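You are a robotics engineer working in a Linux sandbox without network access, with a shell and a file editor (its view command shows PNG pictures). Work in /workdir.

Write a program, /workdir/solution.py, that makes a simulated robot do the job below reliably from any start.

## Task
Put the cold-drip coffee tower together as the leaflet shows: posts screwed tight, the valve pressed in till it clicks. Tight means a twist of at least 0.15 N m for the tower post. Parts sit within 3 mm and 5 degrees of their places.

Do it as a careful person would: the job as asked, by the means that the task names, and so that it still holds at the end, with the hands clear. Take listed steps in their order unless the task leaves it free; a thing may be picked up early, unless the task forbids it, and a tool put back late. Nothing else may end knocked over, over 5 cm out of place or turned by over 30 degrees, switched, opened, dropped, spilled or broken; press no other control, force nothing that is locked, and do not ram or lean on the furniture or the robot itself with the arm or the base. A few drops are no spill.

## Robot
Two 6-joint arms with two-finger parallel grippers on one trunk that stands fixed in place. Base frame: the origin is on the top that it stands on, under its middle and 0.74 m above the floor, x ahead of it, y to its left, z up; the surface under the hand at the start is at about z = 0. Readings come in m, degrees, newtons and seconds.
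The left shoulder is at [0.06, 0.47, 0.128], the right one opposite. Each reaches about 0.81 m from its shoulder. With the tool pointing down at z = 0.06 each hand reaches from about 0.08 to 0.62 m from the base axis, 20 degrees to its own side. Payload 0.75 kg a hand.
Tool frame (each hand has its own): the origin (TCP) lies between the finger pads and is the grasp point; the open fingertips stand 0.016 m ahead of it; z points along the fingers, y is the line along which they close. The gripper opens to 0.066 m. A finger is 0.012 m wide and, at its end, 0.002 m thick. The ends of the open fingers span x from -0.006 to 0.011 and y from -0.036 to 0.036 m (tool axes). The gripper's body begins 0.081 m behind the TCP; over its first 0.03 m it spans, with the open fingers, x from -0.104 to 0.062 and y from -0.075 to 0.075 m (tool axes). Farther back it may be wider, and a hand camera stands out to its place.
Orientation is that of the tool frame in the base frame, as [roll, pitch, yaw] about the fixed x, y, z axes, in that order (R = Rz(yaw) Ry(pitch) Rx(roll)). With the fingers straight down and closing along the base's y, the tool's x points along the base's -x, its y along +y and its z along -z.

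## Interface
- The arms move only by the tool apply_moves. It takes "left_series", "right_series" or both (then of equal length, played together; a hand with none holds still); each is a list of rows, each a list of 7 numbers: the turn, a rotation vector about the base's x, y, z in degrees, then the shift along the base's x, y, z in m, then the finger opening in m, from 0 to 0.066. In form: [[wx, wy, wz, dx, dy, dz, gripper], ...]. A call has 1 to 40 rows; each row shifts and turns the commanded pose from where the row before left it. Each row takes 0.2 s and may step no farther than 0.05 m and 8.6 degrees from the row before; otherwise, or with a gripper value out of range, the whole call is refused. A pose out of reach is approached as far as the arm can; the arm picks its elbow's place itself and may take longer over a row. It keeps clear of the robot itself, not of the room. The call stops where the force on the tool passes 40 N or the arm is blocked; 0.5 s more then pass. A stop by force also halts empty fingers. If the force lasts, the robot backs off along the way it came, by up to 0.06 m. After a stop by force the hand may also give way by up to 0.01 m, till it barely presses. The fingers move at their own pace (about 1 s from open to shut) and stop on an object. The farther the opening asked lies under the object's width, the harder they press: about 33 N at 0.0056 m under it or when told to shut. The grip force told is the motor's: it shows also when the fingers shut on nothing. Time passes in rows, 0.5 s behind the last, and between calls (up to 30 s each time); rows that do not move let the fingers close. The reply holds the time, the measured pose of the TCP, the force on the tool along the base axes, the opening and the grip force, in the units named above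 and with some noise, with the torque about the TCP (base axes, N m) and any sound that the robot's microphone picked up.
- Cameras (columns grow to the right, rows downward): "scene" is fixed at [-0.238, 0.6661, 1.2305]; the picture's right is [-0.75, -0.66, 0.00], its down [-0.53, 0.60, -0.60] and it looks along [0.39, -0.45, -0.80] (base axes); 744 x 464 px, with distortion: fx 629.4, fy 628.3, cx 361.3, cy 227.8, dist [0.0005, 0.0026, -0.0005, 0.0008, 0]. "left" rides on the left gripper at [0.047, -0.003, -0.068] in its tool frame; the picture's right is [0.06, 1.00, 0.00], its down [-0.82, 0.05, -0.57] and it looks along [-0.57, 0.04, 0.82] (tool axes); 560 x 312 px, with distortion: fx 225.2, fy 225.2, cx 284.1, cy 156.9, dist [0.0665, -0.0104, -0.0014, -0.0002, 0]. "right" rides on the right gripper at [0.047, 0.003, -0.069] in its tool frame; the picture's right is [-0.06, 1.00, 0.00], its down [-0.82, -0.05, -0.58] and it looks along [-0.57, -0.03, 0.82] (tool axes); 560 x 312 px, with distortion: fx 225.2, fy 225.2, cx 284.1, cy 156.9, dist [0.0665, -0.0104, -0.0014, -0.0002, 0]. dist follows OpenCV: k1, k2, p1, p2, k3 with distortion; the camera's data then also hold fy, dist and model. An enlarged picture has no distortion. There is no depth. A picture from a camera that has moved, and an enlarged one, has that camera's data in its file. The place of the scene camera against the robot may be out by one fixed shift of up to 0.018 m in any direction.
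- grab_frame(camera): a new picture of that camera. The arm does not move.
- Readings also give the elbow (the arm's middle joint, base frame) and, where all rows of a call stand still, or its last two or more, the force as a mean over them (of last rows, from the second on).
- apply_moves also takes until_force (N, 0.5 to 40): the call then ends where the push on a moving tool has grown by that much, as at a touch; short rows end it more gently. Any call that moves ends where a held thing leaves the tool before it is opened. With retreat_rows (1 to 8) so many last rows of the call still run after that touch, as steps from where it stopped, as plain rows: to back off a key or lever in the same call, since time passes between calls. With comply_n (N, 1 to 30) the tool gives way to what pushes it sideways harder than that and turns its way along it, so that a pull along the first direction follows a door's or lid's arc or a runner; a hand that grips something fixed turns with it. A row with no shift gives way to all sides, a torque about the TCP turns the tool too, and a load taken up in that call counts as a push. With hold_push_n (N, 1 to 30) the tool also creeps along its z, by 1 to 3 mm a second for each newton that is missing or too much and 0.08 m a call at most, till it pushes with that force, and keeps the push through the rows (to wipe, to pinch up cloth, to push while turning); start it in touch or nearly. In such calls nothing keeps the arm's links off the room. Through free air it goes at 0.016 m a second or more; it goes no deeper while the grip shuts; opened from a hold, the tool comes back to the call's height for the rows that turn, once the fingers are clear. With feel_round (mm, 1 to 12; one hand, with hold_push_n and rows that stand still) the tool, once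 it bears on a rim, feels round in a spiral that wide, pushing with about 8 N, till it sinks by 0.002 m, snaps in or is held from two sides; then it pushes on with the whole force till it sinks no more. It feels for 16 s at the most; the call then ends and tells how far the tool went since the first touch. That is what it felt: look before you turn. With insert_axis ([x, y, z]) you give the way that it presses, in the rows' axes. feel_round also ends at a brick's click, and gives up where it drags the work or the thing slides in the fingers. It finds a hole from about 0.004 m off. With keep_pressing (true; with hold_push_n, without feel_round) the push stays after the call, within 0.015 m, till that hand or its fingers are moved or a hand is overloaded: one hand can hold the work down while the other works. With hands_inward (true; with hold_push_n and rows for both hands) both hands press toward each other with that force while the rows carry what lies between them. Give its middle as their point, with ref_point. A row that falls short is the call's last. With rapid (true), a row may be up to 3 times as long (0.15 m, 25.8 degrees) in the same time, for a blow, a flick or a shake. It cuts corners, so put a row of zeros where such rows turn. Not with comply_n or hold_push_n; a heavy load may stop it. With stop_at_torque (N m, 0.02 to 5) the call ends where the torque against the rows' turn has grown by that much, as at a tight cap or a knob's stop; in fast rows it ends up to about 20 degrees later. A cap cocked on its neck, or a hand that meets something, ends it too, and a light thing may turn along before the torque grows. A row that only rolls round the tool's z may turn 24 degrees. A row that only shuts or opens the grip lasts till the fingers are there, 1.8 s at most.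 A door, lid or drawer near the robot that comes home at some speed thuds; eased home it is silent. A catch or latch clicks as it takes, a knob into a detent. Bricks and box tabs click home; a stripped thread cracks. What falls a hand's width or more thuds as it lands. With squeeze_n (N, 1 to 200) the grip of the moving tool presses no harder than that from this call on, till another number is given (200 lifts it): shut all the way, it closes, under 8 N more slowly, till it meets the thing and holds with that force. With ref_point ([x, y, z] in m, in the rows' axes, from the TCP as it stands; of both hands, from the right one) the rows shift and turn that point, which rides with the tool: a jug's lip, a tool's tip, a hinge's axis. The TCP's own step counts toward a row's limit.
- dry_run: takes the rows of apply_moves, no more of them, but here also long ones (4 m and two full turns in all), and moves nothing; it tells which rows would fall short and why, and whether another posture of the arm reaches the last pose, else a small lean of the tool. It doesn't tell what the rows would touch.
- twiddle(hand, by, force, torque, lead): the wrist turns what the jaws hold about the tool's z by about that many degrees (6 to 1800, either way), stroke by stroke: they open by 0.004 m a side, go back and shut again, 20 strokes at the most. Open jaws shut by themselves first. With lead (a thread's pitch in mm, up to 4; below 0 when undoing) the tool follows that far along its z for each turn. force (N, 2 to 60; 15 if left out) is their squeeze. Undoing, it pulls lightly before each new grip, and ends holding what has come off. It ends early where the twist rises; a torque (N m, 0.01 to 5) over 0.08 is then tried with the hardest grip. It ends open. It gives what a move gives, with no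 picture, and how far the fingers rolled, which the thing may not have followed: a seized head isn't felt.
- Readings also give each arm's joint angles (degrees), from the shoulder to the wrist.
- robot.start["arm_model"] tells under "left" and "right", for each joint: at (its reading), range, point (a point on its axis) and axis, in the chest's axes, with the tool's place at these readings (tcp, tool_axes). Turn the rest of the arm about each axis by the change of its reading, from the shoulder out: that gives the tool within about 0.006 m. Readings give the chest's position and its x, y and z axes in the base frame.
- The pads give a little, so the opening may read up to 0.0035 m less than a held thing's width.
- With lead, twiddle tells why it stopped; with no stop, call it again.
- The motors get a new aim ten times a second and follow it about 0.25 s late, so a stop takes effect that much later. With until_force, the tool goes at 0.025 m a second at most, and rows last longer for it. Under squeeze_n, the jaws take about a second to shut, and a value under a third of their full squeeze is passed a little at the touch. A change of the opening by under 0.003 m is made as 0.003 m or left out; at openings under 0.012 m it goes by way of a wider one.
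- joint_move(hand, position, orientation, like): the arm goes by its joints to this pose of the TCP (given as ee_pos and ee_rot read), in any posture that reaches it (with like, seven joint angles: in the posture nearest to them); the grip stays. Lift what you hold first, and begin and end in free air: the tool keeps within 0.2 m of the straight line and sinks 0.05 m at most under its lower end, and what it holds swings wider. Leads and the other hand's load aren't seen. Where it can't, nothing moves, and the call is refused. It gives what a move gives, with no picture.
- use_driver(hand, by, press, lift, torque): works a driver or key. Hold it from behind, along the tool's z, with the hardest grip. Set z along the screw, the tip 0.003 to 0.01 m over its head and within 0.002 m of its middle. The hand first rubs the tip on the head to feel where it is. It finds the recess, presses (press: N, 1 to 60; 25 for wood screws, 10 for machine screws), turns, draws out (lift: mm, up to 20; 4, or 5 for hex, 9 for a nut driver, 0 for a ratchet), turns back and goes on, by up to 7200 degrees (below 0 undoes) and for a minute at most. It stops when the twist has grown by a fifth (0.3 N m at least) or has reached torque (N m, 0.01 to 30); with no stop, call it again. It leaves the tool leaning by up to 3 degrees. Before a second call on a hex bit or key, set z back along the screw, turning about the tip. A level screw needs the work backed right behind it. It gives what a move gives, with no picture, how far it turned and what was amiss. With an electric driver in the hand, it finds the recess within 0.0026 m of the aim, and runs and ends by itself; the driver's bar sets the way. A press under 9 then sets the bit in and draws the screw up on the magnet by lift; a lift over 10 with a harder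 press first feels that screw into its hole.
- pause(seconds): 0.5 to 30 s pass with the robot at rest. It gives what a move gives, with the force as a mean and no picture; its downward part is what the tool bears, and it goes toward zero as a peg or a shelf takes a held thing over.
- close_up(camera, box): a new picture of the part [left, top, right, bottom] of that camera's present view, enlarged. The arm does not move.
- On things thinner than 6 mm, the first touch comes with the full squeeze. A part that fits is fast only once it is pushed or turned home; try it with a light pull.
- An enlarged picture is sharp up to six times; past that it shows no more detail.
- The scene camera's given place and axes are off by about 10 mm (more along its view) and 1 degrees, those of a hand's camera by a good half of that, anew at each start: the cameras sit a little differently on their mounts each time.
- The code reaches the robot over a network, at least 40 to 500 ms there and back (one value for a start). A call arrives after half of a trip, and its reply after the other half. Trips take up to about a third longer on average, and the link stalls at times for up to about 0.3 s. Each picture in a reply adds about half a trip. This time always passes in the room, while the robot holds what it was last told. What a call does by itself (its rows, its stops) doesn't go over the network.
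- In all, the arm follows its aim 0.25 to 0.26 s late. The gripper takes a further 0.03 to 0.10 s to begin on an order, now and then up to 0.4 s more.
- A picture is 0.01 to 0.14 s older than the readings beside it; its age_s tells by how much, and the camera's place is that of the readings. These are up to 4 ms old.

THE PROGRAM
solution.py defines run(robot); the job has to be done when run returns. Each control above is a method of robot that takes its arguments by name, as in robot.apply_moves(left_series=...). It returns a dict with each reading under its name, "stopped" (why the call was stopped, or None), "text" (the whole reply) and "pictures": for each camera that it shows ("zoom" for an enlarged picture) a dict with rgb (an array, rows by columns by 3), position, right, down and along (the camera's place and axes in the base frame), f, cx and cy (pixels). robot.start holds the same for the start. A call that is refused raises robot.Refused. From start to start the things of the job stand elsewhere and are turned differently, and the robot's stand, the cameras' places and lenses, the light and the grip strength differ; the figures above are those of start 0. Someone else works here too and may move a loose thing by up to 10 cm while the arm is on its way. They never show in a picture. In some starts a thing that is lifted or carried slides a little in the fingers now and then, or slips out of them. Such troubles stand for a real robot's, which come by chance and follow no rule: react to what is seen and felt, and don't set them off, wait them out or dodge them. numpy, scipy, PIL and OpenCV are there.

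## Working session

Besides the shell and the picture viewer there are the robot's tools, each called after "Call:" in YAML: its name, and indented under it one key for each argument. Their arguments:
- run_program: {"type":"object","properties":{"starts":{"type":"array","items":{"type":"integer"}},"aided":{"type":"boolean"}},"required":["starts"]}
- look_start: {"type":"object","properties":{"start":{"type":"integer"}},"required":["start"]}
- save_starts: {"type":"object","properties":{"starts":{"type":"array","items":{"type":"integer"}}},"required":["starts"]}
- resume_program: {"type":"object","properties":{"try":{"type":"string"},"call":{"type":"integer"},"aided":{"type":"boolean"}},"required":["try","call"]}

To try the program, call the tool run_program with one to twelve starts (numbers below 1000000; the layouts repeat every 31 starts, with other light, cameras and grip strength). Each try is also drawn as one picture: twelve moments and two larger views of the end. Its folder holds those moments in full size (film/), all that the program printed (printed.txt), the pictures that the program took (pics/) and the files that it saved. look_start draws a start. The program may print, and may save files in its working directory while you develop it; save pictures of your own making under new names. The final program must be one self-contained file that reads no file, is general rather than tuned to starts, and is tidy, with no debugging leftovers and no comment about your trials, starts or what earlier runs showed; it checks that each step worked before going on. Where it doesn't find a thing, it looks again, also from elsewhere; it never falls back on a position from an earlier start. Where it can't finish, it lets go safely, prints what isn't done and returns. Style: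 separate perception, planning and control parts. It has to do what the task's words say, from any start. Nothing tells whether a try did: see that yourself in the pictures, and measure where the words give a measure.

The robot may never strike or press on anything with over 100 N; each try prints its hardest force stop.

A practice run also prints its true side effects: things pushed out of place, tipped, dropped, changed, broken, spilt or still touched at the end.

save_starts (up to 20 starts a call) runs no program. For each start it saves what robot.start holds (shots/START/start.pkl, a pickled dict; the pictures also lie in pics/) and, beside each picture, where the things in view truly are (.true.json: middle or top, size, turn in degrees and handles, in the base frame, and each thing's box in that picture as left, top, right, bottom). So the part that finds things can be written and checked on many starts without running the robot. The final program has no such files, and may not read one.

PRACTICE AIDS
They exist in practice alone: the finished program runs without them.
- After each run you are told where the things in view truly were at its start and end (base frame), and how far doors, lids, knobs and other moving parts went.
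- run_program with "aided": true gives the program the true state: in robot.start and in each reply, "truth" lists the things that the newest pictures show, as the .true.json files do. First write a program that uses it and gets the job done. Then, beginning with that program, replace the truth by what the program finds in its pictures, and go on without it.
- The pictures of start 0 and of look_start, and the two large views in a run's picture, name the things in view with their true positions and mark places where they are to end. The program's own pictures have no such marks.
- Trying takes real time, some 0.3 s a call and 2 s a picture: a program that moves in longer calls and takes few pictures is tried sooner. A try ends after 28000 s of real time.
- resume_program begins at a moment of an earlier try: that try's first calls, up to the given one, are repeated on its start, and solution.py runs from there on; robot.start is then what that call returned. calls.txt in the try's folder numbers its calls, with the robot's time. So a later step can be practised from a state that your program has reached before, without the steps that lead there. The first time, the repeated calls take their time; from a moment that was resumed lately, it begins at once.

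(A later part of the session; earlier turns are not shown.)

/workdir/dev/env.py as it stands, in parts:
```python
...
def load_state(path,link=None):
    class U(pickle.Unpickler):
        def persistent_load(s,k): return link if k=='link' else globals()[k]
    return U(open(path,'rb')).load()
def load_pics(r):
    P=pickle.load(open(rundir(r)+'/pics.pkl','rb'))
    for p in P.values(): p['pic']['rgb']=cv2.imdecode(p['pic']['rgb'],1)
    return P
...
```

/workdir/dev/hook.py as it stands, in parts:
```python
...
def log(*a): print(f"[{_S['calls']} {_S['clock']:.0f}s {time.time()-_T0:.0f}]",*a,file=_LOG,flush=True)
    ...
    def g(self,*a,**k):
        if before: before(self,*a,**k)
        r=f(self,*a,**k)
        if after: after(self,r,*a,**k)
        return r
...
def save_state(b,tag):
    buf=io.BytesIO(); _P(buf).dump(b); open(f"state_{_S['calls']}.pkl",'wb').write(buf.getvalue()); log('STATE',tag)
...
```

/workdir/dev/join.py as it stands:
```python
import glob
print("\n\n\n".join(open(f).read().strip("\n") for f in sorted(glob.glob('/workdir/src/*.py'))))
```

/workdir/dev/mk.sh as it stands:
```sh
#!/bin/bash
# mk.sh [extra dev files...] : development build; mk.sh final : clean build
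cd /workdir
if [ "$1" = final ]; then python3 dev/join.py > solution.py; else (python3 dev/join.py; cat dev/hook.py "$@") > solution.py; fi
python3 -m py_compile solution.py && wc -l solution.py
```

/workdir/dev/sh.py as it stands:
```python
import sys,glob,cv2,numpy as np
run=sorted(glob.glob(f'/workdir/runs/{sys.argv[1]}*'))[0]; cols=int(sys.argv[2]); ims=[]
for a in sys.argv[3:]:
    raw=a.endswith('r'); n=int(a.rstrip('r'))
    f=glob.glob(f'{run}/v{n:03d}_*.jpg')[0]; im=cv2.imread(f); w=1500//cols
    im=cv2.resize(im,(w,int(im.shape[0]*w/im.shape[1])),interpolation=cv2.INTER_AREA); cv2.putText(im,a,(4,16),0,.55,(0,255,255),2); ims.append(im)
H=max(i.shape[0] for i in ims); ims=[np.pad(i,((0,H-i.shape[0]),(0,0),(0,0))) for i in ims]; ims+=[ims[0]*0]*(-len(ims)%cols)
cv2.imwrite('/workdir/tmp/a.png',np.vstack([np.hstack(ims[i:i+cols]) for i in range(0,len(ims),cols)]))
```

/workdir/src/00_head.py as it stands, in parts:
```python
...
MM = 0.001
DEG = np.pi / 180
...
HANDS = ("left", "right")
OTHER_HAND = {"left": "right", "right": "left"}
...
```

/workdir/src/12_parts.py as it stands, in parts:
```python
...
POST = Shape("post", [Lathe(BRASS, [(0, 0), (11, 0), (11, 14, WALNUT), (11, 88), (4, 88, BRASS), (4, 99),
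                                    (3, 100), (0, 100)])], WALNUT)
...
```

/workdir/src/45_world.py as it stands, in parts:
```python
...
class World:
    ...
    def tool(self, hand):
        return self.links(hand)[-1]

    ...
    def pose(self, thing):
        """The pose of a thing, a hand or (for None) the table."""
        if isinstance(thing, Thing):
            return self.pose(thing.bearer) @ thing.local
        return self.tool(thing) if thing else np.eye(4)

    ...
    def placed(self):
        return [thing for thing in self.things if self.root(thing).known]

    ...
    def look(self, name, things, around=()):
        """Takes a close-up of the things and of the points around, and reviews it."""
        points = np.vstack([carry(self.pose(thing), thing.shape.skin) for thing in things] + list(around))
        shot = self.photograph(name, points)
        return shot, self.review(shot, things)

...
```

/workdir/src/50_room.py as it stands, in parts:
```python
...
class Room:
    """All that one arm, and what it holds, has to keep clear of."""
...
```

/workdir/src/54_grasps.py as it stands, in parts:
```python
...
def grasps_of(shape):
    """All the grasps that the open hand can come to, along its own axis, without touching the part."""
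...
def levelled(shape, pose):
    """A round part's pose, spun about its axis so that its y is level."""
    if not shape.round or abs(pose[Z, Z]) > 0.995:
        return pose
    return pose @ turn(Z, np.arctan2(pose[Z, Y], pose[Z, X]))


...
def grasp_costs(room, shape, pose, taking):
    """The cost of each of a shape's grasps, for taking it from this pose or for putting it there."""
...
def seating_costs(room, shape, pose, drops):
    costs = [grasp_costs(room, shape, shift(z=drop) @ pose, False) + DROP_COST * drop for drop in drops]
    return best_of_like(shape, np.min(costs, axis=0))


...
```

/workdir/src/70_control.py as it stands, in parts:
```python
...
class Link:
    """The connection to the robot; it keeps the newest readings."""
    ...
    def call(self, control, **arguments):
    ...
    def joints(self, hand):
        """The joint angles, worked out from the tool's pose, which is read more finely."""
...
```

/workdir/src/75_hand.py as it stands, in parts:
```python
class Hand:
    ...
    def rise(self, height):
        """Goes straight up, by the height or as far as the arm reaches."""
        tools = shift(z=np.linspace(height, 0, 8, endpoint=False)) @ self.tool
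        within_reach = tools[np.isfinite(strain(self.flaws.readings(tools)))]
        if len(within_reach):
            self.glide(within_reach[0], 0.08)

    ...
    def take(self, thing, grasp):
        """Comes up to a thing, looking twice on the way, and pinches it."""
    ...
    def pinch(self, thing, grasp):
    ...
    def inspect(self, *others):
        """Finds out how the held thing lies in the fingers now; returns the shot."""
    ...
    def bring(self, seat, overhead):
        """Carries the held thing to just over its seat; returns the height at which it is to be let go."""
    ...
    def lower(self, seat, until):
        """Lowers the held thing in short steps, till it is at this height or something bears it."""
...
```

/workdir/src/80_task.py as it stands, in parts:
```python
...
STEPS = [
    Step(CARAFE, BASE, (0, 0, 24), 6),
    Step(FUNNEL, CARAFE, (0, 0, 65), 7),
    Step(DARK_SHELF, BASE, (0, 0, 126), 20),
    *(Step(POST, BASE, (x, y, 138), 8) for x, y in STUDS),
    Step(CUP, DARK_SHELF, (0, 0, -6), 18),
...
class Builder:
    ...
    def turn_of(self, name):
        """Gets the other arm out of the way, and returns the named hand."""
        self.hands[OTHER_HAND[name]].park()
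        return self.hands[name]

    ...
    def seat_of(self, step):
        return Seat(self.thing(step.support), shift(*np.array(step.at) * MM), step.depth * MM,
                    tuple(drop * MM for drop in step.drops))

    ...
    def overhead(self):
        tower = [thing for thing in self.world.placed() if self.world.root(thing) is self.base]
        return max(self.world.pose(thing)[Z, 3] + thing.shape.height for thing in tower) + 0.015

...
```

View /workdir/start0/pics/000_scene.png

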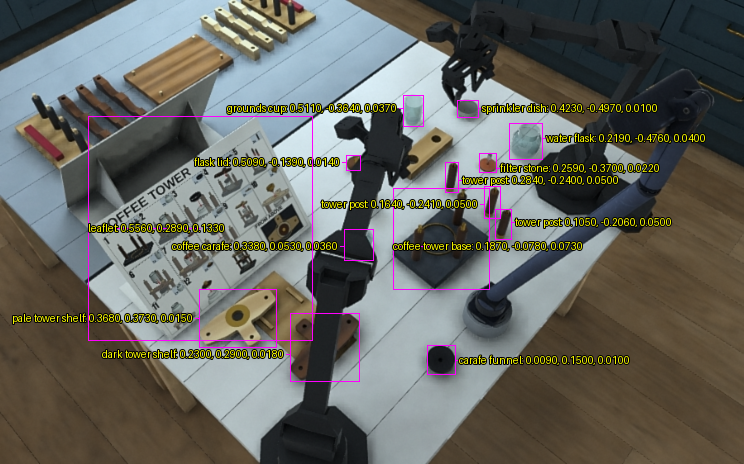

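```bash
cd /workdir && ls runs pics runs/014_start0 | head -150 && sed -n 1,400p runs/014_start0/log.txt | tail -75
```

```text
pics:

runs:
002_start0
003_start4
004_start0
005_start0
006_start14
006_start18
007_start14
007_start18
008_start0
008_start14
009_start14
010_start4
011_start0
011_start10
011_start11
011_start16
011_start2
011_start5
011_start6
011_start8
012_start0
013_start0
013_start14
014_start0
014_start14

runs/014_start0:
calls.txt
film
film.png
log.txt
pics
pics.pkl
printed.txt
rec.pkl
solution.py
state_132.pkl
state_34.pkl
state_70.pkl
state_99.pkl
v010_left.jpg
v012_left.jpg
v014_left.jpg
v016_left.jpg
v018_left.jpg
v020_left.jpg
v023_right.jpg
v025_right.jpg
v027_right.jpg
v029_right.jpg
v031_right.jpg
v033_right.jpg
v037_left.jpg
v040_left.jpg
v049_left.jpg
v052_left.jpg
v055_left.jpg
v056_scene.jpg
v066_left.jpg
v069_left.jpg
v070_scene.jpg
v073_left.jpg
v075_left.jpg
v083_left.jpg
v085_left.jpg
v088_left.jpg
v089_scene.jpg
v095_left.jpg
v098_left.jpg
v099_scene.jpg
v102_left.jpg
v104_left.jpg
v110_left.jpg
v112_left.jpg
v114_left.jpg
v115_scene.jpg
v128_left.jpg
v131_left.jpg
v132_scene.jpg
[74 166s 137]       glide  [-1.2 -0.8  1.1] [-0.1  0.  -0. ] F [-0.6, -1.0, 2.8] T [0.15, -0.01, 0.02] z 70.9
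[75 166s 138]    shot left f535 0.1s funnel:Y 0.78/1.00/4 | err[ 2.  -1.8  0.6] tilt 0.1/0
[76 168s 140]       glide  [-0.7  0.7  0.9] [-0.1  0.1 -0.1] F [-0.6, -0.9, 2.7] T [0.11, -0.03, 0.05] z 42.5
[77 170s 141]       glide  [-0.5  1.2 -1.4] [ 0.2  0.  -0. ] F [1.0, 3.7, 1.2] T [0.02, 0.04, 0.01] z 40.2
[78 171s 142]       glide  [ 0.8  0.6 -1.1] [ 0.1 -0.2  0.1] F [-0.5, 0.9, -4.3] T [-0.1, -0.01, -0.01] z 40.4
[79 172s 142]       glide  [ 0.2  0.2 -0.3] [0.1 0.  0. ] F [-0.4, -0.8, -3.4] T [-0.08, -0.01, 0.01] z 41.3
[80 173s 143]       glide touch [-0.5 -0.3  1. ] [-0.1 -0.1 -0.2] F [-0.7, -0.1, 3.1] T [0.17, -0.01, 0.01] z 26.8
[81 175s 144]       grip 0 -> 56.4 33.6
[81 175s 144]   taken, opening 0.0564
[82 177s 146]       glide  [ 0.9  0.6 -1.9] [-0.1 -0.3  0.4] F [0.8, -0.2, -4.5] T [-0.16, -0.03, -0.04] z 64.2
[83 177s 147]    shot left f442 0.1s funnel:Y 0.79/0.95/0 | err[ 1.7 -1.2  0.6] tilt 0.4/0
[83 177s 147]   in hand [ 0.1  0.1 -0.6] [-0.1  0.4  0. ]
[84 183s 152]       travel left [-77.4  41.8  34.9   4.4  94.5 -37.1] err [ 0.1 -0.4  2.8]
[85 183s 153]    shot left f440 0.2s funnel:Y 0.72/0.95/0, base:? 0.63/0.11, post:Y 0.93/0.41/4, post:Y 0.75/0.46/11, lid:? 0.53/0.37, carafe:? 0.74/0.13 | err[ 0.1 -4.2  1.7] tilt 0.3/0
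[85 183s 153]   in hand [ 0.2  0.1 -0.6] [-0.   0.4  0. ]
[86 185s 154]       glide  [0.3 0.2 0.1] [ 0.2 -0.1  0. ] F [-3.3, 11.9, -4.5] T [-0.2, -0.03, 0.01] z 188.5
[87 188s 157]       glide  [-0.6  0.8 -1.8] [ 0.1  0.2 -0.4] F [2.4, -12.5, 1.4] T [0.19, -0.01, 0.0] z 126.8
[88 188s 158]    shot left f440 0.1s funnel:Y 0.72/0.95/0, base:? 0.71/0.12, post:Y 1.00/0.33/2, carafe:? 0.78/0.12 | err[ 0.3 -3.9  2.1] tilt 0.4/0
[88 188s 158]   in hand [ 0.2  0.1 -0.6] [-0.1  0.4  0. ]
[89 188s 159]    shot scene f3766 0.1s funnel:Y 0.72/0.27/13, carafe:? 0.87/0.22, base:Y 0.66/0.44/2, post:Y 0.92/0.82/13, post:Y 0.95/0.26/7 | err[ 0.1 -3.8  2. ] tilt 0.3/0
[90 190s 160]       glide  [0.3 0.2 0.7] [ 0.1 -0.2  0. ] F [-1.6, 5.5, -0.3] T [0.01, 0.05, 0.02] z 123.7
[91 191s 161]       glide touch [ 0.3  0.4 -0.9] [ 0.4  0.  -0.1] F [-2.4, 9.2, -1.8] T [-0.08, -0.01, 0.05] z 119.8
[92 192s 163]       glide touch [-0.1 -1.2  0. ] [-0.   0.2  0. ] F [2.5, -11.2, 0.6] T [0.16, 0.09, 0.03] z 117.8
[93 194s 164]       glide touch [-0.2 -1.   0.5] [-0.   0.2 -0. ] F [2.1, -12.1, 2.0] T [0.17, 0.04, -0.01] z 115.3
[94 195s 165]       glide touch [-0.3 -0.7  3.6] [-0.4  0.1 -0.1] F [3.0, -11.8, 2.4] T [0.18, 0.09, 0.03] z 115.4
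[94 195s 165]   lowered to 1.8
[95 195s 166]    shot left f437 0.1s funnel:Y 0.72/0.95/0, base:? 0.71/0.12, post:Y 0.97/0.34/5, carafe:? 0.74/0.09 | err[-0.2 -3.8  1.6] tilt 0.4/0
[95 195s 166]   in hand [ 0.4  0.1 -0.6] [-0.1  0.4  0. ]
[96 197s 167]       grip 64.0 -> 64.3 0.1
[97 199s 169]       glide  [-0.2 -0.   0.6] [-0.1 -0.1  0.2] F [-2.1, 11.6, -4.0] T [-0.17, -0.03, -0.01] z 166.3
[98 199s 170]    shot left f474 0.2s funnel:Y 0.57/0.97/5, base:? 0.81/0.20, carafe:? 0.88/0.09 | err[-0.6 -4.   1.1] tilt 6.9/0
[99 199s 171]    shot scene f3766 0.2s funnel:N 0.66/0.60/182, base:Y 0.71/0.42/2, post:Y 0.91/1.00/15, post:Y 0.95/0.36/4, carafe:? 0.76/0.07 | err[-0.6 -4.   1.1] tilt 6.9/0
[99 199s 171] STATE step 2 dark shelf
[99 199s 171]   take left dark shelf 8 (26, 0) lean 10 yaw 180
[100 202s 172]       grip 66.0 -> 64.3 0.0
[101 208s 176]       travel left [ -60.    -9.2  118.5    2.5   78.5 -149.6] err [ 0.4 -0.8  0. ]
[102 208s 177]    shot left f377 0.1s dark s:Y 0.71/0.81/0, pale s:? 1.00/0.05 | err[ 2.8 -4.   0.5] tilt 0.2/0
[102 208s 177]    fingers True 0.77 2
[103 212s 179]       glide  [-0.8  0.1  0.4] [-0.2 -0.2 -0.1] F [-0.7, -0.6, 3.1] T [0.12, 0.11, 0.03] z 77.5
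[104 212s 179]    shot left f300 0.1s dark s:Y 0.67/0.72/0 | err[ 2.7 -3.7  0.6] tilt 0.3/0
[105 214s 180]       glide  [ 0.7 -0.5 -0.1] [0.1 0.3 0.2] F [-0.3, 0.3, 2.9] T [0.19, 0.08, 0.01] z 48.7
[106 215s 181]       glide  [ 0.5 -0.4 -0.5] [-0.  -0.  -0.1] F [3.2, -4.4, -1.2] T [0.16, 0.08, 0.01] z 48.3
[107 217s 182]       glide touch [-0.   0.4  2.1] [-0.   0.1  0. ] F [-0.9, -1.0, 4.0] T [0.13, 0.12, 0.0] z 35.1
[108 219s 183]       grip 0 -> 54.1 32.4
[108 219s 183]   taken, opening 0.0541
[109 221s 185]       glide  [-1.4  2.1 -1.5] [0.4 0.1 0.4] F [0.9, 0.1, -4.8] T [-0.18, -0.13, 0.0] z 73.3
[110 221s 186]    shot left f248 0.1s dark s:Y 0.78/0.61/1, pale s:? 1.00/0.06 | err[ 2.2 -4.5  1.5] tilt 0.3/0
[110 221s 186]   in hand [ 1.7 -0.   0.6] [0.9 0.2 0. ]
[111 228s 194]       travel left [-73.4  31.5  53.6  -4.7  84.2  21. ] err [ 0.6 -0.3  1.2]
[112 228s 194]    shot left f248 0.2s dark s:Y 0.79/0.61/0, base:? 0.84/0.11, post:Y 0.77/0.47/1, valve:Y 0.94/0.46/4, flask:Y 0.87/0.73/8 | err[-0.2 -3.   2. ] tilt 0.2/1
[112 228s 194]   in hand [1.6 0.  0.4] [0.8 0.2 0. ]
[113 230s 196]       glide  [ 0.2 -1.1 -0.5] [ 0.  -0.1 -0.1] F [3.0, -11.5, 0.5] T [0.2, 0.01, 0.0] z 174.3
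[114 230s 197]    shot left f248 0.2s dark s:Y 0.77/0.61/0, base:? 0.80/0.10, post:? 0.97/0.15, post:Y 0.78/0.48/2, filter:? 0.93/0.18, valve:Y 0.97/0.37/3, flask:Y 0.89/0.76/4 | err[ 0.5 -3.8  1.4] tilt 0.2/0
[114 230s 197]   in hand [1.5 0.1 0.5] [ 1.   0.2 -0.1]
[115 230s 198]    shot scene f2199 0.3s base:Y 0.65/0.62/1, dark s:Y 0.72/0.53/4, post:Y 0.95/1.00/3, post:Y 0.90/1.00/5, valve:Y 0.94/1.00/1, funnel:Y 0.74/0.40/3, lid:Y 0.81/0.37/2, carafe:? 0.83/0.06 | err[ 0.3 -3.9  1.3] tilt 0.1/0
[116 232s 200]       glide  [0.2 0.1 2.3] [-0.1  0.1 -0.1] F [2.5, -9.9, 0.9] T [0.21, 0.05, -0.02] z 171.6
[117 233s 201]       glide  [ 0.1  0.4 -2.7] [0.  0.1 0. ] F [0.7, -0.1, -3.8] T [-0.15, -0.03, 0.01] z 166.6
[118 235s 202]       glide  [-0.7  0.1 -2.3] [ 0.1 -0.  -0. ] F [-0.6, 3.4, -0.1] T [0.06, 0.04, -0.03] z 167.0
[119 236s 203]       glide  [-0.7 -0.  -2.2] [ 0.1 -0.1 -0. ] F [-2.7, 5.7, -3.4] T [-0.07, -0.02, 0.03] z 167.1
[120 237s 204]       glide  [-0.6 -0.4 -0.9] [-0.  -0.1 -0. ] F [-2.2, 6.8, -4.3] T [-0.13, 0.02, 0.04] z 168.4
[121 238s 206]       glide touch [0.5 0.5 2.4] [-0.1  0.2  0.2] F [2.9, -10.0, 4.1] T [0.02, 0.14, -0.1] z 167.8
[122 239s 207]       glide touch [ 0.3  0.9 -0.1] [0.1 0.2 0.1] F [2.0, -2.6, 1.5] T [0.14, -0.02, -0.03] z 162.3
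[123 240s 208]       glide touch [0.4 0.4 1.4] [0.  0.1 0.1] F [0.4, -1.9, 1.8] T [0.2, 0.0, -0.02] z 160.8
[124 242s 209]       glide touch [0.1 0.8 0.7] [0.1 0.2 0.2] F [-0.3, -2.1, 2.0] T [0.19, 0.02, 0.01] z 152.1
[125 243s 210]       glide touch [-0.1  1.1 -1.3] [0.2 0.2 0.2] F [1.3, -3.6, 1.0] T [0.24, 0.02, 0.0] z 147.1
[126 244s 212]       glide touch [0.  0.8 1.4] [0.1 0.3 0.2] F [1.5, -3.8, 8.7] T [0.43, 0.18, -0.05] z 146.8
[127 246s 214]       glide touch [0.2 0.5 2.4] [-0.2  0.2 -0. ] F [2.6, -4.4, 12.3] T [0.35, 0.46, -0.15] z 146.7
[127 246s 214]   lowered to -0.1
[128 246s 215]    shot left f248 0.2s dark s:Y 0.77/0.55/0, base:? 0.80/0.10, post:Y 0.75/0.40/6, post:Y 0.83/0.64/3, filter:Y 0.95/0.57/7, flask:Y 0.88/0.57/12 | err[ 0.4 -3.   2. ] tilt 0.5/0
[128 246s 215]   in hand [1.5 0.  0.4] [ 0.9  0.5 -0.1]
[129 247s 217]       grip 62.0 -> 62.1 0.1
[130 250s 218]       glide  [-0.5  0.2  3.6] [-0.4 -0.  -0. ] F [-3.3, 9.6, -4.2] T [-0.16, -0.04, -0.01] z 197.9
[131 250s 219]    shot left f327 0.2s dark s:Y 0.67/0.73/1, base:? 0.74/0.12, post:Y 0.79/0.37/3, post:Y 0.90/0.83/4, post:Y 0.90/1.00/11, filter:Y 0.93/1.00/22 | err[ 0.  -4.2  2.2] tilt 0.5/0
[132 250s 220]    shot scene f3722 0.1s dark s:Y 0.68/0.76/11, base:Y 0.76/0.29/11, post:Y 0.89/1.00/10, post:Y 0.94/0.46/4, funnel:? 0.84/0.15, carafe:? 0.92/0.05 | err[-0.2 -3.9  1.9] tilt 0.3/0
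[132 250s 220] STATE end
```

```bash
cd /workdir && cat > dev/x3.py <<'EOF'
def rd(h,tag):
    R=h.world.link.reading; n=h.name
    log(tag,'q',h.arm.q/DEG,'tcp',h.tool[:3,3]*1000,'F',R[n+'_force'],'T',R[n+'_ft_torque'],'open',R[n+'_gripper_width'],R[n+'_grasp_force'])
def dev_run(robot):
    global PAD_MIDDLE
    b=load_state(glob_state(robot),Link(robot)); w=b.world
    PAD_MIDDLE=0
    step=STEPS[3]; seat=b.seat_of(step)
    things=[t for t in w.placed() if t.shape is POST and not t.seated]
    opts=[]
    for name in HANDS:
        for t in things:
            room=Room(w,name,[t],b.hands[OTHER_HAND[name]].parking)
            c=grasp_costs(room,POST,levelled(POST,w.pose(t)),True)+seating_costs(room,POST,seat.pose(w),seat.drops)
            c+=np.array([0 if g.lean==0 and g.pinch.height>60 else np.inf for g in grasps_of(POST)])
            opts.append((c.min(),name,t,grasps_of(POST)[c.argmin()]))
    _,name,thing,grasp=min(opts,key=lambda o:o[0])
    hand=b.turn_of(name); hand.take(thing,grasp); hand.rise(0.04); hand.inspect()
    hand.bring(seat,b.overhead()); hand.lower(seat,-2.5*MM); hand.inspect()
    w.look('scene',[thing])
    save_state(b,'post on stud'); rd(hand,'start')
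    for k in range(4):
        r=w.link.call('twiddle',hand=name,by=360,force=25,torque=0.25,lead=2); rd(hand,'twiddled')
        print(r['text'].split('\n')[-3:])
        w.look('scene',[thing]); hand.look(thing)
def glob_state(robot):
    import glob
    best=None
    for f in glob.glob('/workdir/runs/*/state_*.pkl'):
        if f in STATES:
            P=pickle.load(open(os.path.dirname(f)+'/rec.pkl','rb')); n=int(f.split('_')[-1][:-4])
            r=[x for x in P if x['call']<=n][-1]; d=np.abs(Link(robot).joints(r['hand'])-r['q']).max() if 'clock' in robot.start else 0
            if best is None or d<best[0]: best=(d,f)
    return best[1]
STATES=['/workdir/runs/014_start0/state_132.pkl']
EOF
dev/mk.sh dev/x3.py; tail -5 runs/014_start0/calls.txt
```

```text
2318 solution.py
128 245.7 s close_up
129 247.4 s apply_moves
130 249.8 s apply_moves
131 250.0 s close_up
132 250.6 s close_up
```

Call:
resume_program:
  try: "014_start0"
  call: 131
  aided: true

```text
start 0: the program ran to its end; ended at 430 s after 41 calls; force stops 0; side effects: none; picture: runs/015_start0/film.png
truly, at the start (base frame, m): coffee tower base middle [0.187, -0.078, 0.073], turned 87.0 degrees; coffee carafe middle [0.338, 0.053, 0.036], turned 118.0 degrees; carafe funnel middle [0.009, 0.15, 0.01], turned -9.0 degrees; dark tower shelf middle [0.23, 0.29, 0.018], turned -90.0 degrees; pale tower shelf middle [0.368, 0.373, 0.015], turned 77.0 degrees; grounds cup middle [0.511, -0.364, 0.037], turned -118.0 degrees; filter stone middle [0.259, -0.37, 0.022], turned -27.0 degrees; sprinkler dish middle [0.423, -0.497, 0.01], turned -168.0 degrees; water flask middle [0.219, -0.476, 0.04], turned -95.0 degrees; flask lid middle [0.509, -0.139, 0.014], turned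 76.0 degrees; tower post middle [0.105, -0.206, 0.05], turned -84.0 degrees; tower post middle [0.284, -0.24, 0.05], turned -70.0 degrees; tower post middle [0.164, -0.241, 0.05], turned -111.0 degrees; drip valve middle [0.403, -0.062, 0.02], turned 23.0 degrees; leaflet middle [0.556, 0.289, 0.133], turned -91.0 degrees
truly, at the end (base frame, m): coffee tower base middle [0.187, -0.078, 0.073], turned 87.0 degrees; coffee carafe middle [0.2, -0.08, 0.06], turned 2.0 degrees; carafe funnel middle [0.2, -0.08, 0.099], turned -91.0 degrees; dark tower shelf middle [0.175, -0.078, 0.13], turned 87.0 degrees; pale tower shelf middle [0.368, 0.373, 0.015], turned 77.0 degrees; grounds cup middle [0.511, -0.364, 0.037], turned -118.0 degrees; filter stone middle [0.259, -0.37, 0.022], turned -27.0 degrees; sprinkler dish middle [0.423, -0.497, 0.01], turned -168.0 degrees; water flask middle [0.219, -0.476, 0.04], turned -95.0 degrees; flask lid middle [0.509, -0.139, 0.014], turned 76.0 degrees; tower post middle [0.105, -0.206, 0.05], turned -84.0 degrees; tower post middle [0.197, -0.151, 0.186], turned -156.0 degrees; tower post middle [0.164, -0.241, 0.05], turned -111.0 degrees; drip valve middle [0.403, -0.062, 0.02], turned 23.0 degrees; leaflet middle [0.556, 0.289, 0.133], turned -91.0 degrees
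['chest axes: [[1.0, 0.0, 0.0], [0.0, 1.0, 0.0], [0.0, 0.0, 1.0]]', 'fingers rolled: 360.0', 'strokes: 3']
['chest axes: [[1.0, 0.0, 0.0], [0.0, 1.0, 0.0], [0.0, 0.0, 1.0]]', 'fingers rolled: 360.0', 'strokes: 3']
['chest axes: [[1.0, 0.0, 0.0], [0.0, 1.0, 0.0], [0.0, 0.0, 1.0]]', 'fingers rolled: 360.0', 'strokes: 3']
['chest axes: [[1.0, 0.0, 0.0], [0.0, 1.0, 0.0], [0.0, 0.0, 1.0]]', 'fingers rolled: 360.0', 'strokes: 3']
real 335s, in calls 162s, calls 173, cwd /workdir/runs/015_start0
```

```bash
cd /workdir && cut -c1-330 runs/015_start0/log.txt | tail -52; cat runs/015_start0/calls.txt | tail -14
```

```text
[135 261s 175]       travel right [ 45.1  -6.3 104.4   0.4  83.4  43.3] err [-2.6  1.3 -1.6]
[136 261s 176]    shot right f662 0.2s post:Y 0.88/1.00/3 | err[-1.7 -4.8 -0.7] tilt 0.1/0
[136 261s 177]    fingers False 0.79 71
[137 265s 178]       glide  [-0.1 -1.9  0.2] [-0.7  0.5  0. ] F [1.0, 1.7, 3.3] T [-0.09, 0.13, 0.0] z 128.5
[138 266s 179]       glide  [ 0.6 -0.5 -1. ] [ 0.1  0.2 -0. ] F [3.9, 3.8, 2.0] T [-0.12, 0.12, -0.02] z 127.3
[139 266s 179]    shot right f720 0.1s post:Y 0.88/1.00/2 | err[-1.5 -4.4 -1.7] tilt 0.1/0
[140 268s 180]       glide  [-0.6 -1.   0.2] [-0.2  0.2  0.1] F [0.2, 0.8, 2.8] T [-0.12, 0.11, 0.0] z 98.5
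[141 269s 181]       glide  [-0.3 -0.3 -0.3] [0.  0.  0.1] F [1.3, 0.7, 2.4] T [-0.07, 0.11, 0.03] z 97.9
[142 271s 182]       glide touch [-0.3  0.4 -0.1] [ 0.2 -0.   0.2] F [1.5, 0.4, 2.4] T [-0.11, 0.11, 0.0] z 82.2
[143 272s 183]       grip 0 -> 20.400000000000002 32.8
[143 272s 183]   taken, opening 0.0204
[144 274s 185]       glide  [ 0.6  2.1 -0.2] [-0.  -0.2 -0.1] F [-0.1, 0.0, -3.8] T [0.15, -0.08, -0.01] z 121.1
[145 274s 185]    shot right f459 0.1s post:Y 0.75/0.87/2 | err[-1.1 -5.3  0.7] tilt 0.5/0
[145 274s 185]   in hand [-0.3  0.2 -3.4] [ 0.5  0.2 -0. ]
[146 280s 190]       travel right [ 66.2  -2.1  88.9   0.1  94.7 149.1] err [-0.6  0.2  0.2]
[147 280s 191]    shot right f439 0.1s post:Y 0.66/0.87/0, post:? 0.88/0.21, post:Y 0.84/1.00/4, filter:Y 0.97/0.37/8 | err[-0.7 -4.1  0.8] tilt 0.3/0
[147 280s 191]   in hand [-0.6  0.2 -3.1] [ 0.5  0.1 -0. ]
[148 282s 192]       glide  [ 0.6 -0.2 -1.4] [ 0.  -0.2 -0.4] F [0.3, 1.0, 2.9] T [-0.11, 0.12, 0.03] z 233.3
[149 282s 193]    shot right f442 0.1s post:Y 0.67/0.86/0, post:? 0.80/0.17, post:Y 0.84/1.00/6, filter:Y 0.99/0.53/8 | err[-0.5 -4.5  1.5] tilt 0.1/0
[149 282s 193]   in hand [-0.7  0.2 -3. ] [ 0.5  0.1 -0. ]
[150 282s 194]    shot scene f1872 0.2s base:Y 0.62/0.63/4, post:Y 0.83/0.71/6, dark s:Y 0.88/0.93/1, post:Y 0.95/1.00/2, post:Y 0.89/1.00/2, filter:Y 0.95/0.63/5, valve:Y 0.95/1.00/1, funnel:? 0.81/0.15, lid:Y 0.84/1.00/7, flask:? 0.92/0.18 | err[-0.6 -4.3  1.3] tilt 0.1/0
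[151 284s 195]       glide  [ 0.4 -0.6 -1.4] [-0.1 -0.1  0. ] F [-0.1, 0.9, 2.9] T [-0.1, 0.07, -0.01] z 227.9
[152 285s 196]       glide  [0.4 0.3 1.6] [-0.1  0.  -0. ] F [-3.0, -5.2, -4.3] T [0.09, -0.08, -0.05] z 230.9
[153 287s 197]       glide  [-0.6 -0.8  0.6] [0.2 0.1 0. ] F [3.2, 5.8, 1.5] T [-0.11, 0.05, 0.03] z 230.0
[154 288s 198]       glide  [-0.3 -0.5  0.3] [ 0.3 -0.   0. ] F [-2.5, -5.3, -3.7] T [0.09, 0.0, -0.02] z 229.7
[155 289s 199]       glide  [0.5 0.5 0.1] [-0.  0.  0.] F [-1.6, -5.0, -3.4] T [0.15, -0.03, 0.01] z 229.4
[156 290s 200]       glide touch [-0.3 -0.1 -0. ] [-0.2  0.   0.1] F [2.7, 6.2, 3.0] T [-0.1, 0.12, -0.02] z 226.4
[157 291s 202]       glide touch [-0.3 -0.5  0.4] [-0.2  0.   0. ] F [2.3, 6.1, 2.0] T [-0.13, 0.11, 0.01] z 223.8
[158 292s 203]       glide touch [-0.3 -0.3  2.4] [-0.  0.  0.] F [2.1, 4.8, 4.3] T [-0.26, 0.0, -0.03] z 222.8
[159 294s 205]       glide touch [-0.3 -0.3  5.3] [ 0.7 -0.1  0. ] F [-1.1, -0.6, 17.0] T [-0.06, 0.1, 0.04] z 222.7
[159 294s 205]   lowered to 3.8
[160 294s 206]    shot right f444 0.1s post:Y 0.63/0.86/0, post:Y 0.84/1.00/7, filter:Y 0.98/0.58/8 | err[-0.5 -4.5  0.5] tilt 0.1/0
[160 294s 206]   in hand [-0.6  0.1 -2.7] [ 0.6 -0.8 -0. ]
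[161 294s 207]    shot scene f3770 0.1s post:Y 0.73/0.69/7, dark s:Y 0.75/0.37/7, post:Y 0.88/0.92/11, post:Y 0.77/0.28/16, filter:Y 0.71/0.43/2, flask:? 0.98/0.08 | err[-0.5 -4.3  0.6] tilt 0.3/0
[161 294s 207] STATE post on stud
[161 294s 207] start q [ 66.1  -2.6  94.4   0.4  88.9 149. ] tcp [ 195.3 -154.9  222.8] F [-1.1, -0.6, 17.0] T [-0.06, 0.1, 0.04] open 0.0204 32.7
[162 342s 246]    REPLY twiddle None ['fingers rolled: 360.0', 'strokes: 3']
[162 342s 246] twiddled q [ 65.8  -1.7  93.2   0.5  90.8 147.7] tcp [ 195.9 -155.7  223.4] F [0.4, 1.5, 1.6] T [-0.08, 0.02, -0.01] open 0.066 0.1
[163 342s 248]    shot scene f3770 0.4s post:N 0.80/0.94/125, dark s:Y 0.76/0.35/6, post:Y 0.89/0.91/10, filter:? 0.99/0.18, flask:? 0.97/0.09 | err[-0.3 -6.   2.3] tilt 1.9/0
[164 342s 249]    shot right f452 0.1s post:Y 0.56/1.00/38, post:Y 0.83/0.66/8, post:Y 0.87/0.86/5, filter:Y 0.98/0.62/8 | err[-0.5 -5.7  2.3] tilt 1.9/0
[165 372s 275]    REPLY twiddle None ['fingers rolled: 360.0', 'strokes: 3']
[165 372s 275] twiddled q [ 66.   -1.6  93.4   0.4  90.6 146.8] tcp [ 195.5 -155.2  222.3] F [0.1, 0.3, 1.3] T [-0.15, 0.04, 0.01] open 0.0326 0.1
[166 372s 277]    shot scene f3770 0.4s post:N 0.75/0.90/90, dark s:Y 0.75/0.37/4, post:Y 0.88/0.92/8, post:Y 0.76/0.28/14, filter:Y 0.72/0.31/2, flask:? 0.96/0.08 | err[-0.8 -5.1  3.1] tilt 1.8/0
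[167 372s 278]    shot right f458 0.2s post:N 0.82/0.92/558, post:Y 0.74/0.35/8, post:Y 0.87/1.00/6, filter:Y 0.98/0.55/6 | err[-0.8 -5.1  3.1] tilt 1.8/0
[168 400s 304]    REPLY twiddle None ['fingers rolled: 360.0', 'strokes: 3']
[168 400s 304] twiddled q [ 66.   -1.6  93.5   0.5  90.4 146.1] tcp [ 195.6 -155.4  221.4] F [0.6, 3.2, 2.1] T [-0.13, 0.05, 0.03] open 0.0326 0.1
[169 400s 305]    shot scene f3770 0.2s post:N 0.70/0.91/142, dark s:Y 0.76/0.37/3, post:Y 0.88/0.92/7, post:Y 0.76/0.28/12, filter:Y 0.72/0.31/3, flask:? 0.98/0.08 | err[-0.7 -5.4  3.2] tilt 1.9/0
[170 400s 306]    shot right f458 0.2s post:N 0.81/0.92/655, post:Y 0.86/0.45/6, post:Y 0.84/1.00/3, filter:Y 0.94/0.50/4 | err[-0.8 -5.4  3.3] tilt 1.9/0
[171 429s 333]    REPLY twiddle None ['fingers rolled: 360.0', 'strokes: 3']
[171 429s 333] twiddled q [ 66.   -1.5  93.5   0.5  90.5 145.3] tcp [ 195.5 -155.4  220.7] F [-0.3, -0.6, 0.3] T [-0.12, 0.02, 0.02] open 0.0326 0.0
[172 429s 334]    shot scene f3770 0.2s post:N 0.78/0.78/173, dark s:Y 0.76/0.37/3, post:Y 0.87/0.92/6, post:Y 0.76/0.28/10, filter:Y 0.74/0.30/2, flask:? 0.98/0.08 | err[-1.8 -5.4  3.5] tilt 2.0/0
[173 429s 335]    shot right f458 0.2s post:N 0.84/0.91/699, post:Y 0.90/0.61/5, post:Y 0.86/1.00/5, filter:Y 0.97/0.46/5 | err[-1.8 -5.4  3.5] tilt 2.0/0
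159 293.7 s close_up
160 294.3 s close_up
161 342.0 s twiddle
162 342.2 s close_up
163 342.9 s close_up
164 372.0 s twiddle
165 372.2 s close_up
166 372.9 s close_up
167 400.2 s twiddle
168 400.5 s close_up
169 401.1 s close_up
170 428.9 s twiddle
171 429.1 s close_up
172 429.9 s close_up
```

```bash
cd /workdir && cat > tmp/p.py <<'EOF'
exec(open('/workdir/dev/env.py').read())
P=load_pics(sys.argv[1])
for n,p in P.items():
    for t in p['truth']:
        if t['name']=='tower post' and t['centre'][2]>.1: print(n,p['name'],{k:v for k,v in t.items() if k not in('name','box')})
EOF
python3 tmp/p.py 015 | cut -c1-250; python3 dev/sh.py 015 3 160 161 163 164 172 173
```

```text
147 right {'centre': [0.196, -0.151, 0.217], 'size': [0.022, 0.022, 0.1], 'yaw': -155.0, 'tilt': 0, 'foot_top_z': [0.167, 0.267]}
149 right {'centre': [0.197, -0.151, 0.201], 'size': [0.022, 0.022, 0.1], 'yaw': -156.0, 'tilt': 0, 'foot_top_z': [0.151, 0.251]}
150 scene {'centre': [0.197, -0.151, 0.201], 'size': [0.022, 0.022, 0.1], 'yaw': -156.0, 'tilt': 0, 'foot_top_z': [0.151, 0.251]}
160 right {'centre': [0.196, -0.151, 0.191], 'size': [0.022, 0.022, 0.1], 'yaw': -157.0, 'tilt': 0, 'foot_top_z': [0.141, 0.241]}
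161 scene {'centre': [0.196, -0.151, 0.191], 'size': [0.022, 0.022, 0.1], 'yaw': -157.0, 'tilt': 0, 'foot_top_z': [0.141, 0.241]}
163 scene {'centre': [0.196, -0.151, 0.19], 'size': [0.022, 0.022, 0.1], 'yaw': -158.0, 'tilt': 0, 'foot_top_z': [0.14, 0.24]}
164 right {'centre': [0.196, -0.151, 0.19], 'size': [0.022, 0.022, 0.1], 'yaw': -158.0, 'tilt': 0, 'foot_top_z': [0.14, 0.24]}
166 scene {'centre': [0.196, -0.151, 0.188], 'size': [0.022, 0.022, 0.1], 'yaw': -158.0, 'tilt': 0, 'foot_top_z': [0.138, 0.238]}
167 right {'centre': [0.196, -0.151, 0.188], 'size': [0.022, 0.022, 0.1], 'yaw': -158.0, 'tilt': 0, 'foot_top_z': [0.138, 0.238]}
169 scene {'centre': [0.196, -0.151, 0.187], 'size': [0.022, 0.022, 0.1], 'yaw': -157.0, 'tilt': 0, 'foot_top_z': [0.137, 0.237]}
170 right {'centre': [0.196, -0.151, 0.187], 'size': [0.022, 0.022, 0.1], 'yaw': -157.0, 'tilt': 0, 'foot_top_z': [0.137, 0.237]}
172 scene {'centre': [0.197, -0.151, 0.186], 'size': [0.022, 0.022, 0.1], 'yaw': -156.0, 'tilt': 0, 'foot_top_z': [0.136, 0.236]}
173 right {'centre': [0.197, -0.151, 0.186], 'size': [0.022, 0.022, 0.1], 'yaw': -156.0, 'tilt': 0, 'foot_top_z': [0.136, 0.236]}
```

View /workdir/tmp/a.png

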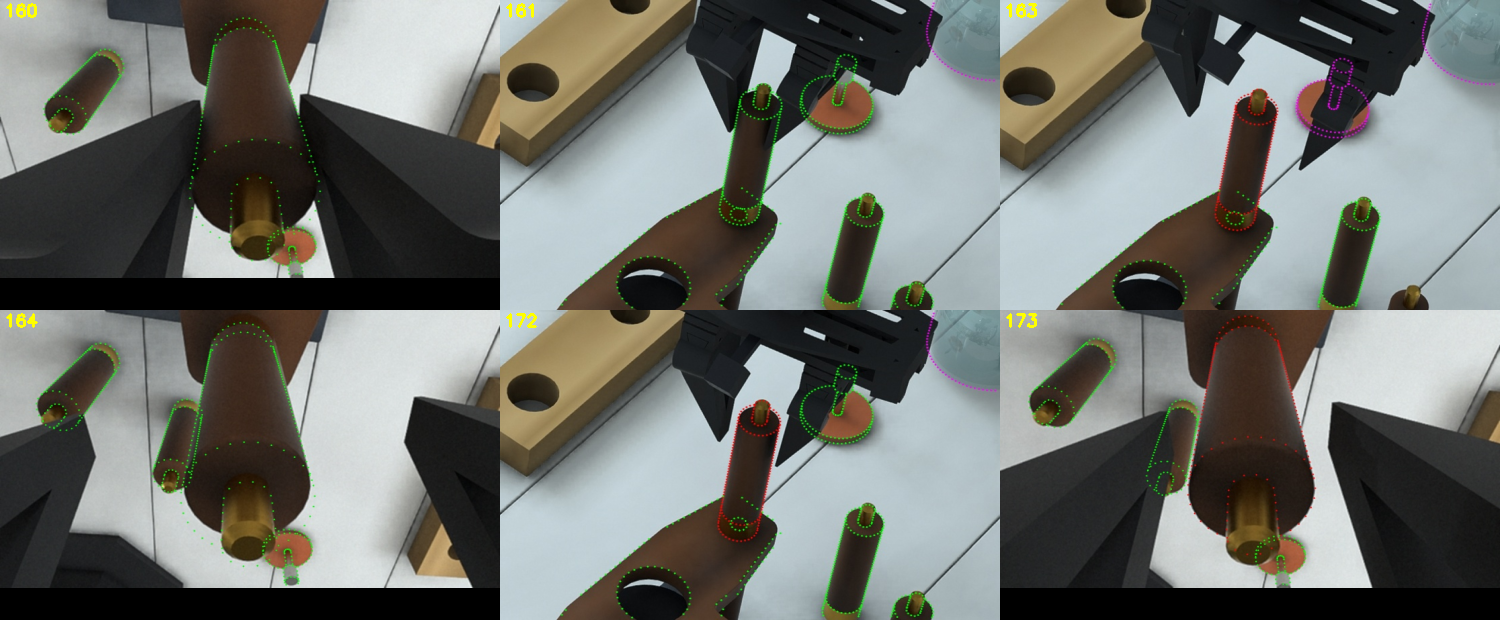

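```bash
cd /workdir && cat > dev/x4.py <<'EOF'
def dev_run(robot):
    L=Link(robot); n='right'
    def rd(tag,r):
        z=L.tool(n)[:3,2]; tr=[t for t in _S['truth'] if t['name']=='tower post' and t['centre'][2]>.1]
        log(tag,'roll %.2f'%(L.joints(n)[5]/DEG),'Tz %.3f'%(np.array(r[n+'_ft_torque'])@z),'F',r[n+'_force'],'open',r[n+'_gripper_width'],r[n+'_grasp_force'],r['stopped'])
    def roll(deg,g,rows=1,**o):
        z=L.tool(n)[:3,2]
        r=L.call('apply_moves',right_series=[[*(z*deg/rows).tolist(),0,0,0,g]]*rows+[[0]*6+[g]]*2,**o); rd(f'roll {deg}',r); return r
    def see():
        r=L.call('close_up',camera='scene',box=[380,120,520,260]); log('   ',[(t['name'][-4:],t['centre'],t['yaw']) for t in _S['truth'] if t['name'] in('tower post','coffee tower base') and t['centre'][2]>.06])
    roll(-240,0.033,10); roll(0,0); see()
    for k in range(14):
        roll(8,0)
        if k%2: see()
    for k in range(5): roll(24,0); see()
EOF
dev/mk.sh dev/x4.py
```

```text
2298 solution.py
```

Call:
resume_program:
  try: "015_start0"
  call: 171
  aided: true

```text
start 0: the program ran to its end; ended at 465 s after 34 calls; force stops 0; side effects: wj drip post2 is still touched; picture: runs/016_start0/film.png
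truly, at the start (base frame, m): coffee tower base middle [0.187, -0.078, 0.073], turned 87.0 degrees; coffee carafe middle [0.338, 0.053, 0.036], turned 118.0 degrees; carafe funnel middle [0.009, 0.15, 0.01], turned -9.0 degrees; dark tower shelf middle [0.23, 0.29, 0.018], turned -90.0 degrees; pale tower shelf middle [0.368, 0.373, 0.015], turned 77.0 degrees; grounds cup middle [0.511, -0.364, 0.037], turned -118.0 degrees; filter stone middle [0.259, -0.37, 0.022], turned -27.0 degrees; sprinkler dish middle [0.423, -0.497, 0.01], turned -168.0 degrees; water flask middle [0.219, -0.476, 0.04], turned -95.0 degrees; flask lid middle [0.509, -0.139, 0.014], turned 76.0 degrees; tower post middle [0.105, -0.206, 0.05], turned -84.0 degrees; tower post middle [0.284, -0.24, 0.05], turned -70.0 degrees; tower post middle [0.164, -0.241, 0.05], turned -111.0 degrees; drip valve middle [0.403, -0.062, 0.02], turned 23.0 degrees; leaflet middle [0.556, 0.289, 0.133], turned -91.0 degrees
truly, at the end (base frame, m): coffee tower base middle [0.187, -0.079, 0.073], turned 87.0 degrees; coffee carafe middle [0.2, -0.08, 0.06], turned 1.0 degrees; carafe funnel middle [0.2, -0.08, 0.099], turned -92.0 degrees; dark tower shelf middle [0.176, -0.079, 0.13], turned 86.0 degrees; pale tower shelf middle [0.368, 0.373, 0.015], turned 77.0 degrees; grounds cup middle [0.511, -0.364, 0.037], turned -118.0 degrees; filter stone middle [0.259, -0.37, 0.022], turned -27.0 degrees; sprinkler dish middle [0.423, -0.497, 0.01], turned -168.0 degrees; water flask middle [0.219, -0.476, 0.04], turned -95.0 degrees; flask lid middle [0.509, -0.139, 0.014], turned 76.0 degrees; tower post middle [0.105, -0.206, 0.05], turned -84.0 degrees; tower post middle [0.196, -0.151, 0.186],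 turned -163.0 degrees; tower post middle [0.164, -0.241, 0.05], turned -111.0 degrees; drip valve middle [0.403, -0.062, 0.02], turned 23.0 degrees; leaflet middle [0.556, 0.289, 0.133], turned -91.0 degrees
real 212s, in calls 62s, calls 34, cwd /workdir/runs/016_start0
```

```bash
cd /workdir && cut -c1-200 runs/016_start0/log.txt
```

```text
[1 432s 152] roll -240 roll -93.99 Tz 0.008 F [0.4, -0.2, 1.3] open 0.0326 0.0 None
[2 434s 154] roll 0 roll -94.03 Tz 0.009 F [-1.1, -2.0, -0.1] open 0.0207 33.1 None
[3 434s 155]     [('base', [0.187, -0.079, 0.073], 87.0), ('post', [0.197, -0.151, 0.186], -156.0)]
[4 436s 157] roll 8 roll -86.86 Tz -0.153 F [-0.7, -4.9, 0.1] open 0.0206 32.5 None
[5 437s 160] roll 8 roll -79.25 Tz -0.234 F [-1.1, -5.3, 0.8] open 0.0205 32.8 None
[6 437s 161]     [('base', [0.187, -0.079, 0.073], 87.0), ('post', [0.197, -0.151, 0.186], -157.0)]
[7 439s 163] roll 8 roll -71.31 Tz -0.291 F [-0.5, -3.0, 0.3] open 0.0205 32.8 None
[8 440s 165] roll 8 roll -62.56 Tz -0.191 F [-0.9, -4.0, -0.4] open 0.0205 33.0 None
[9 440s 166]     [('base', [0.187, -0.079, 0.073], 87.0), ('post', [0.197, -0.151, 0.186], -160.0)]
[10 442s 169] roll 8 roll -54.84 Tz -0.247 F [0.1, -0.6, 0.3] open 0.0204 32.4 None
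[11 444s 171] roll 8 roll -46.86 Tz -0.262 F [-1.2, -2.2, -0.2] open 0.0205 32.9 None
[12 444s 172]     [('base', [0.187, -0.079, 0.073], 87.0), ('post', [0.197, -0.151, 0.186], -160.0)]
[13 445s 174] roll 8 roll -38.61 Tz -0.171 F [-2.1, -2.4, -0.5] open 0.0204 32.8 None
[14 447s 176] roll 8 roll -30.98 Tz -0.227 F [-0.7, -2.8, -0.7] open 0.0204 33.1 None
[15 447s 177]     [('base', [0.187, -0.079, 0.073], 87.0), ('post', [0.197, -0.151, 0.186], -160.0)]
[16 448s 180] roll 8 roll -23.00 Tz -0.281 F [-0.9, -2.8, 0.0] open 0.0205 32.4 None
[17 450s 182] roll 8 roll -14.24 Tz -0.213 F [-0.9, -2.0, -0.4] open 0.0204 33.6 None
[18 450s 183]     [('base', [0.187, -0.079, 0.073], 87.0), ('post', [0.197, -0.151, 0.186], -161.0)]
[19 452s 185] roll 8 roll -6.63 Tz -0.286 F [-0.4, -1.8, -0.5] open 0.0205 33.1 None
[20 453s 188] roll 8 roll 1.54 Tz -0.300 F [-0.1, -2.5, 0.1] open 0.0208 32.8 None
[21 453s 189]     [('base', [0.187, -0.079, 0.073], 87.0), ('post', [0.197, -0.151, 0.186], -161.0)]
[22 455s 192] roll 8 roll 9.70 Tz -0.266 F [1.2, -1.5, -0.6] open 0.0207 32.9 None
[23 456s 194] roll 8 roll 17.30 Tz -0.330 F [-0.8, -2.9, 1.0] open 0.0207 32.9 None
[24 456s 196]     [('base', [0.187, -0.079, 0.073], 87.0), ('post', [0.197, -0.151, 0.186], -161.0)]
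[25 458s 198] roll 24 roll 41.10 Tz -0.371 F [0.0, -3.9, 0.3] open 0.0208 32.8 None
[26 458s 199]     [('base', [0.187, -0.079, 0.073], 87.0), ('post', [0.197, -0.151, 0.186], -162.0)]
[27 460s 201] roll 24 roll 65.62 Tz -0.328 F [0.1, -4.4, -0.1] open 0.0208 33.7 None
[28 460s 203]     [('base', [0.187, -0.079, 0.073], 87.0), ('post', [0.196, -0.151, 0.186], -162.0)]
[29 461s 205] roll 24 roll 89.93 Tz -0.348 F [-0.1, -2.5, 0.5] open 0.0206 32.9 None
[30 461s 206]     [('base', [0.187, -0.079, 0.073], 87.0), ('post', [0.196, -0.151, 0.186], -163.0)]
[31 463s 208] roll 24 roll 114.05 Tz -0.286 F [-1.1, -3.1, -0.3] open 0.0205 33.4 None
[32 463s 209]     [('base', [0.187, -0.079, 0.073], 87.0), ('post', [0.196, -0.151, 0.186], -163.0)]
[33 465s 211] roll 24 roll 138.26 Tz -0.296 F [-0.6, -4.3, -0.5] open 0.0205 32.7 None
[34 465s 212]     [('base', [0.187, -0.079, 0.073], 87.0), ('post', [0.196, -0.151, 0.186], -163.0)]
```

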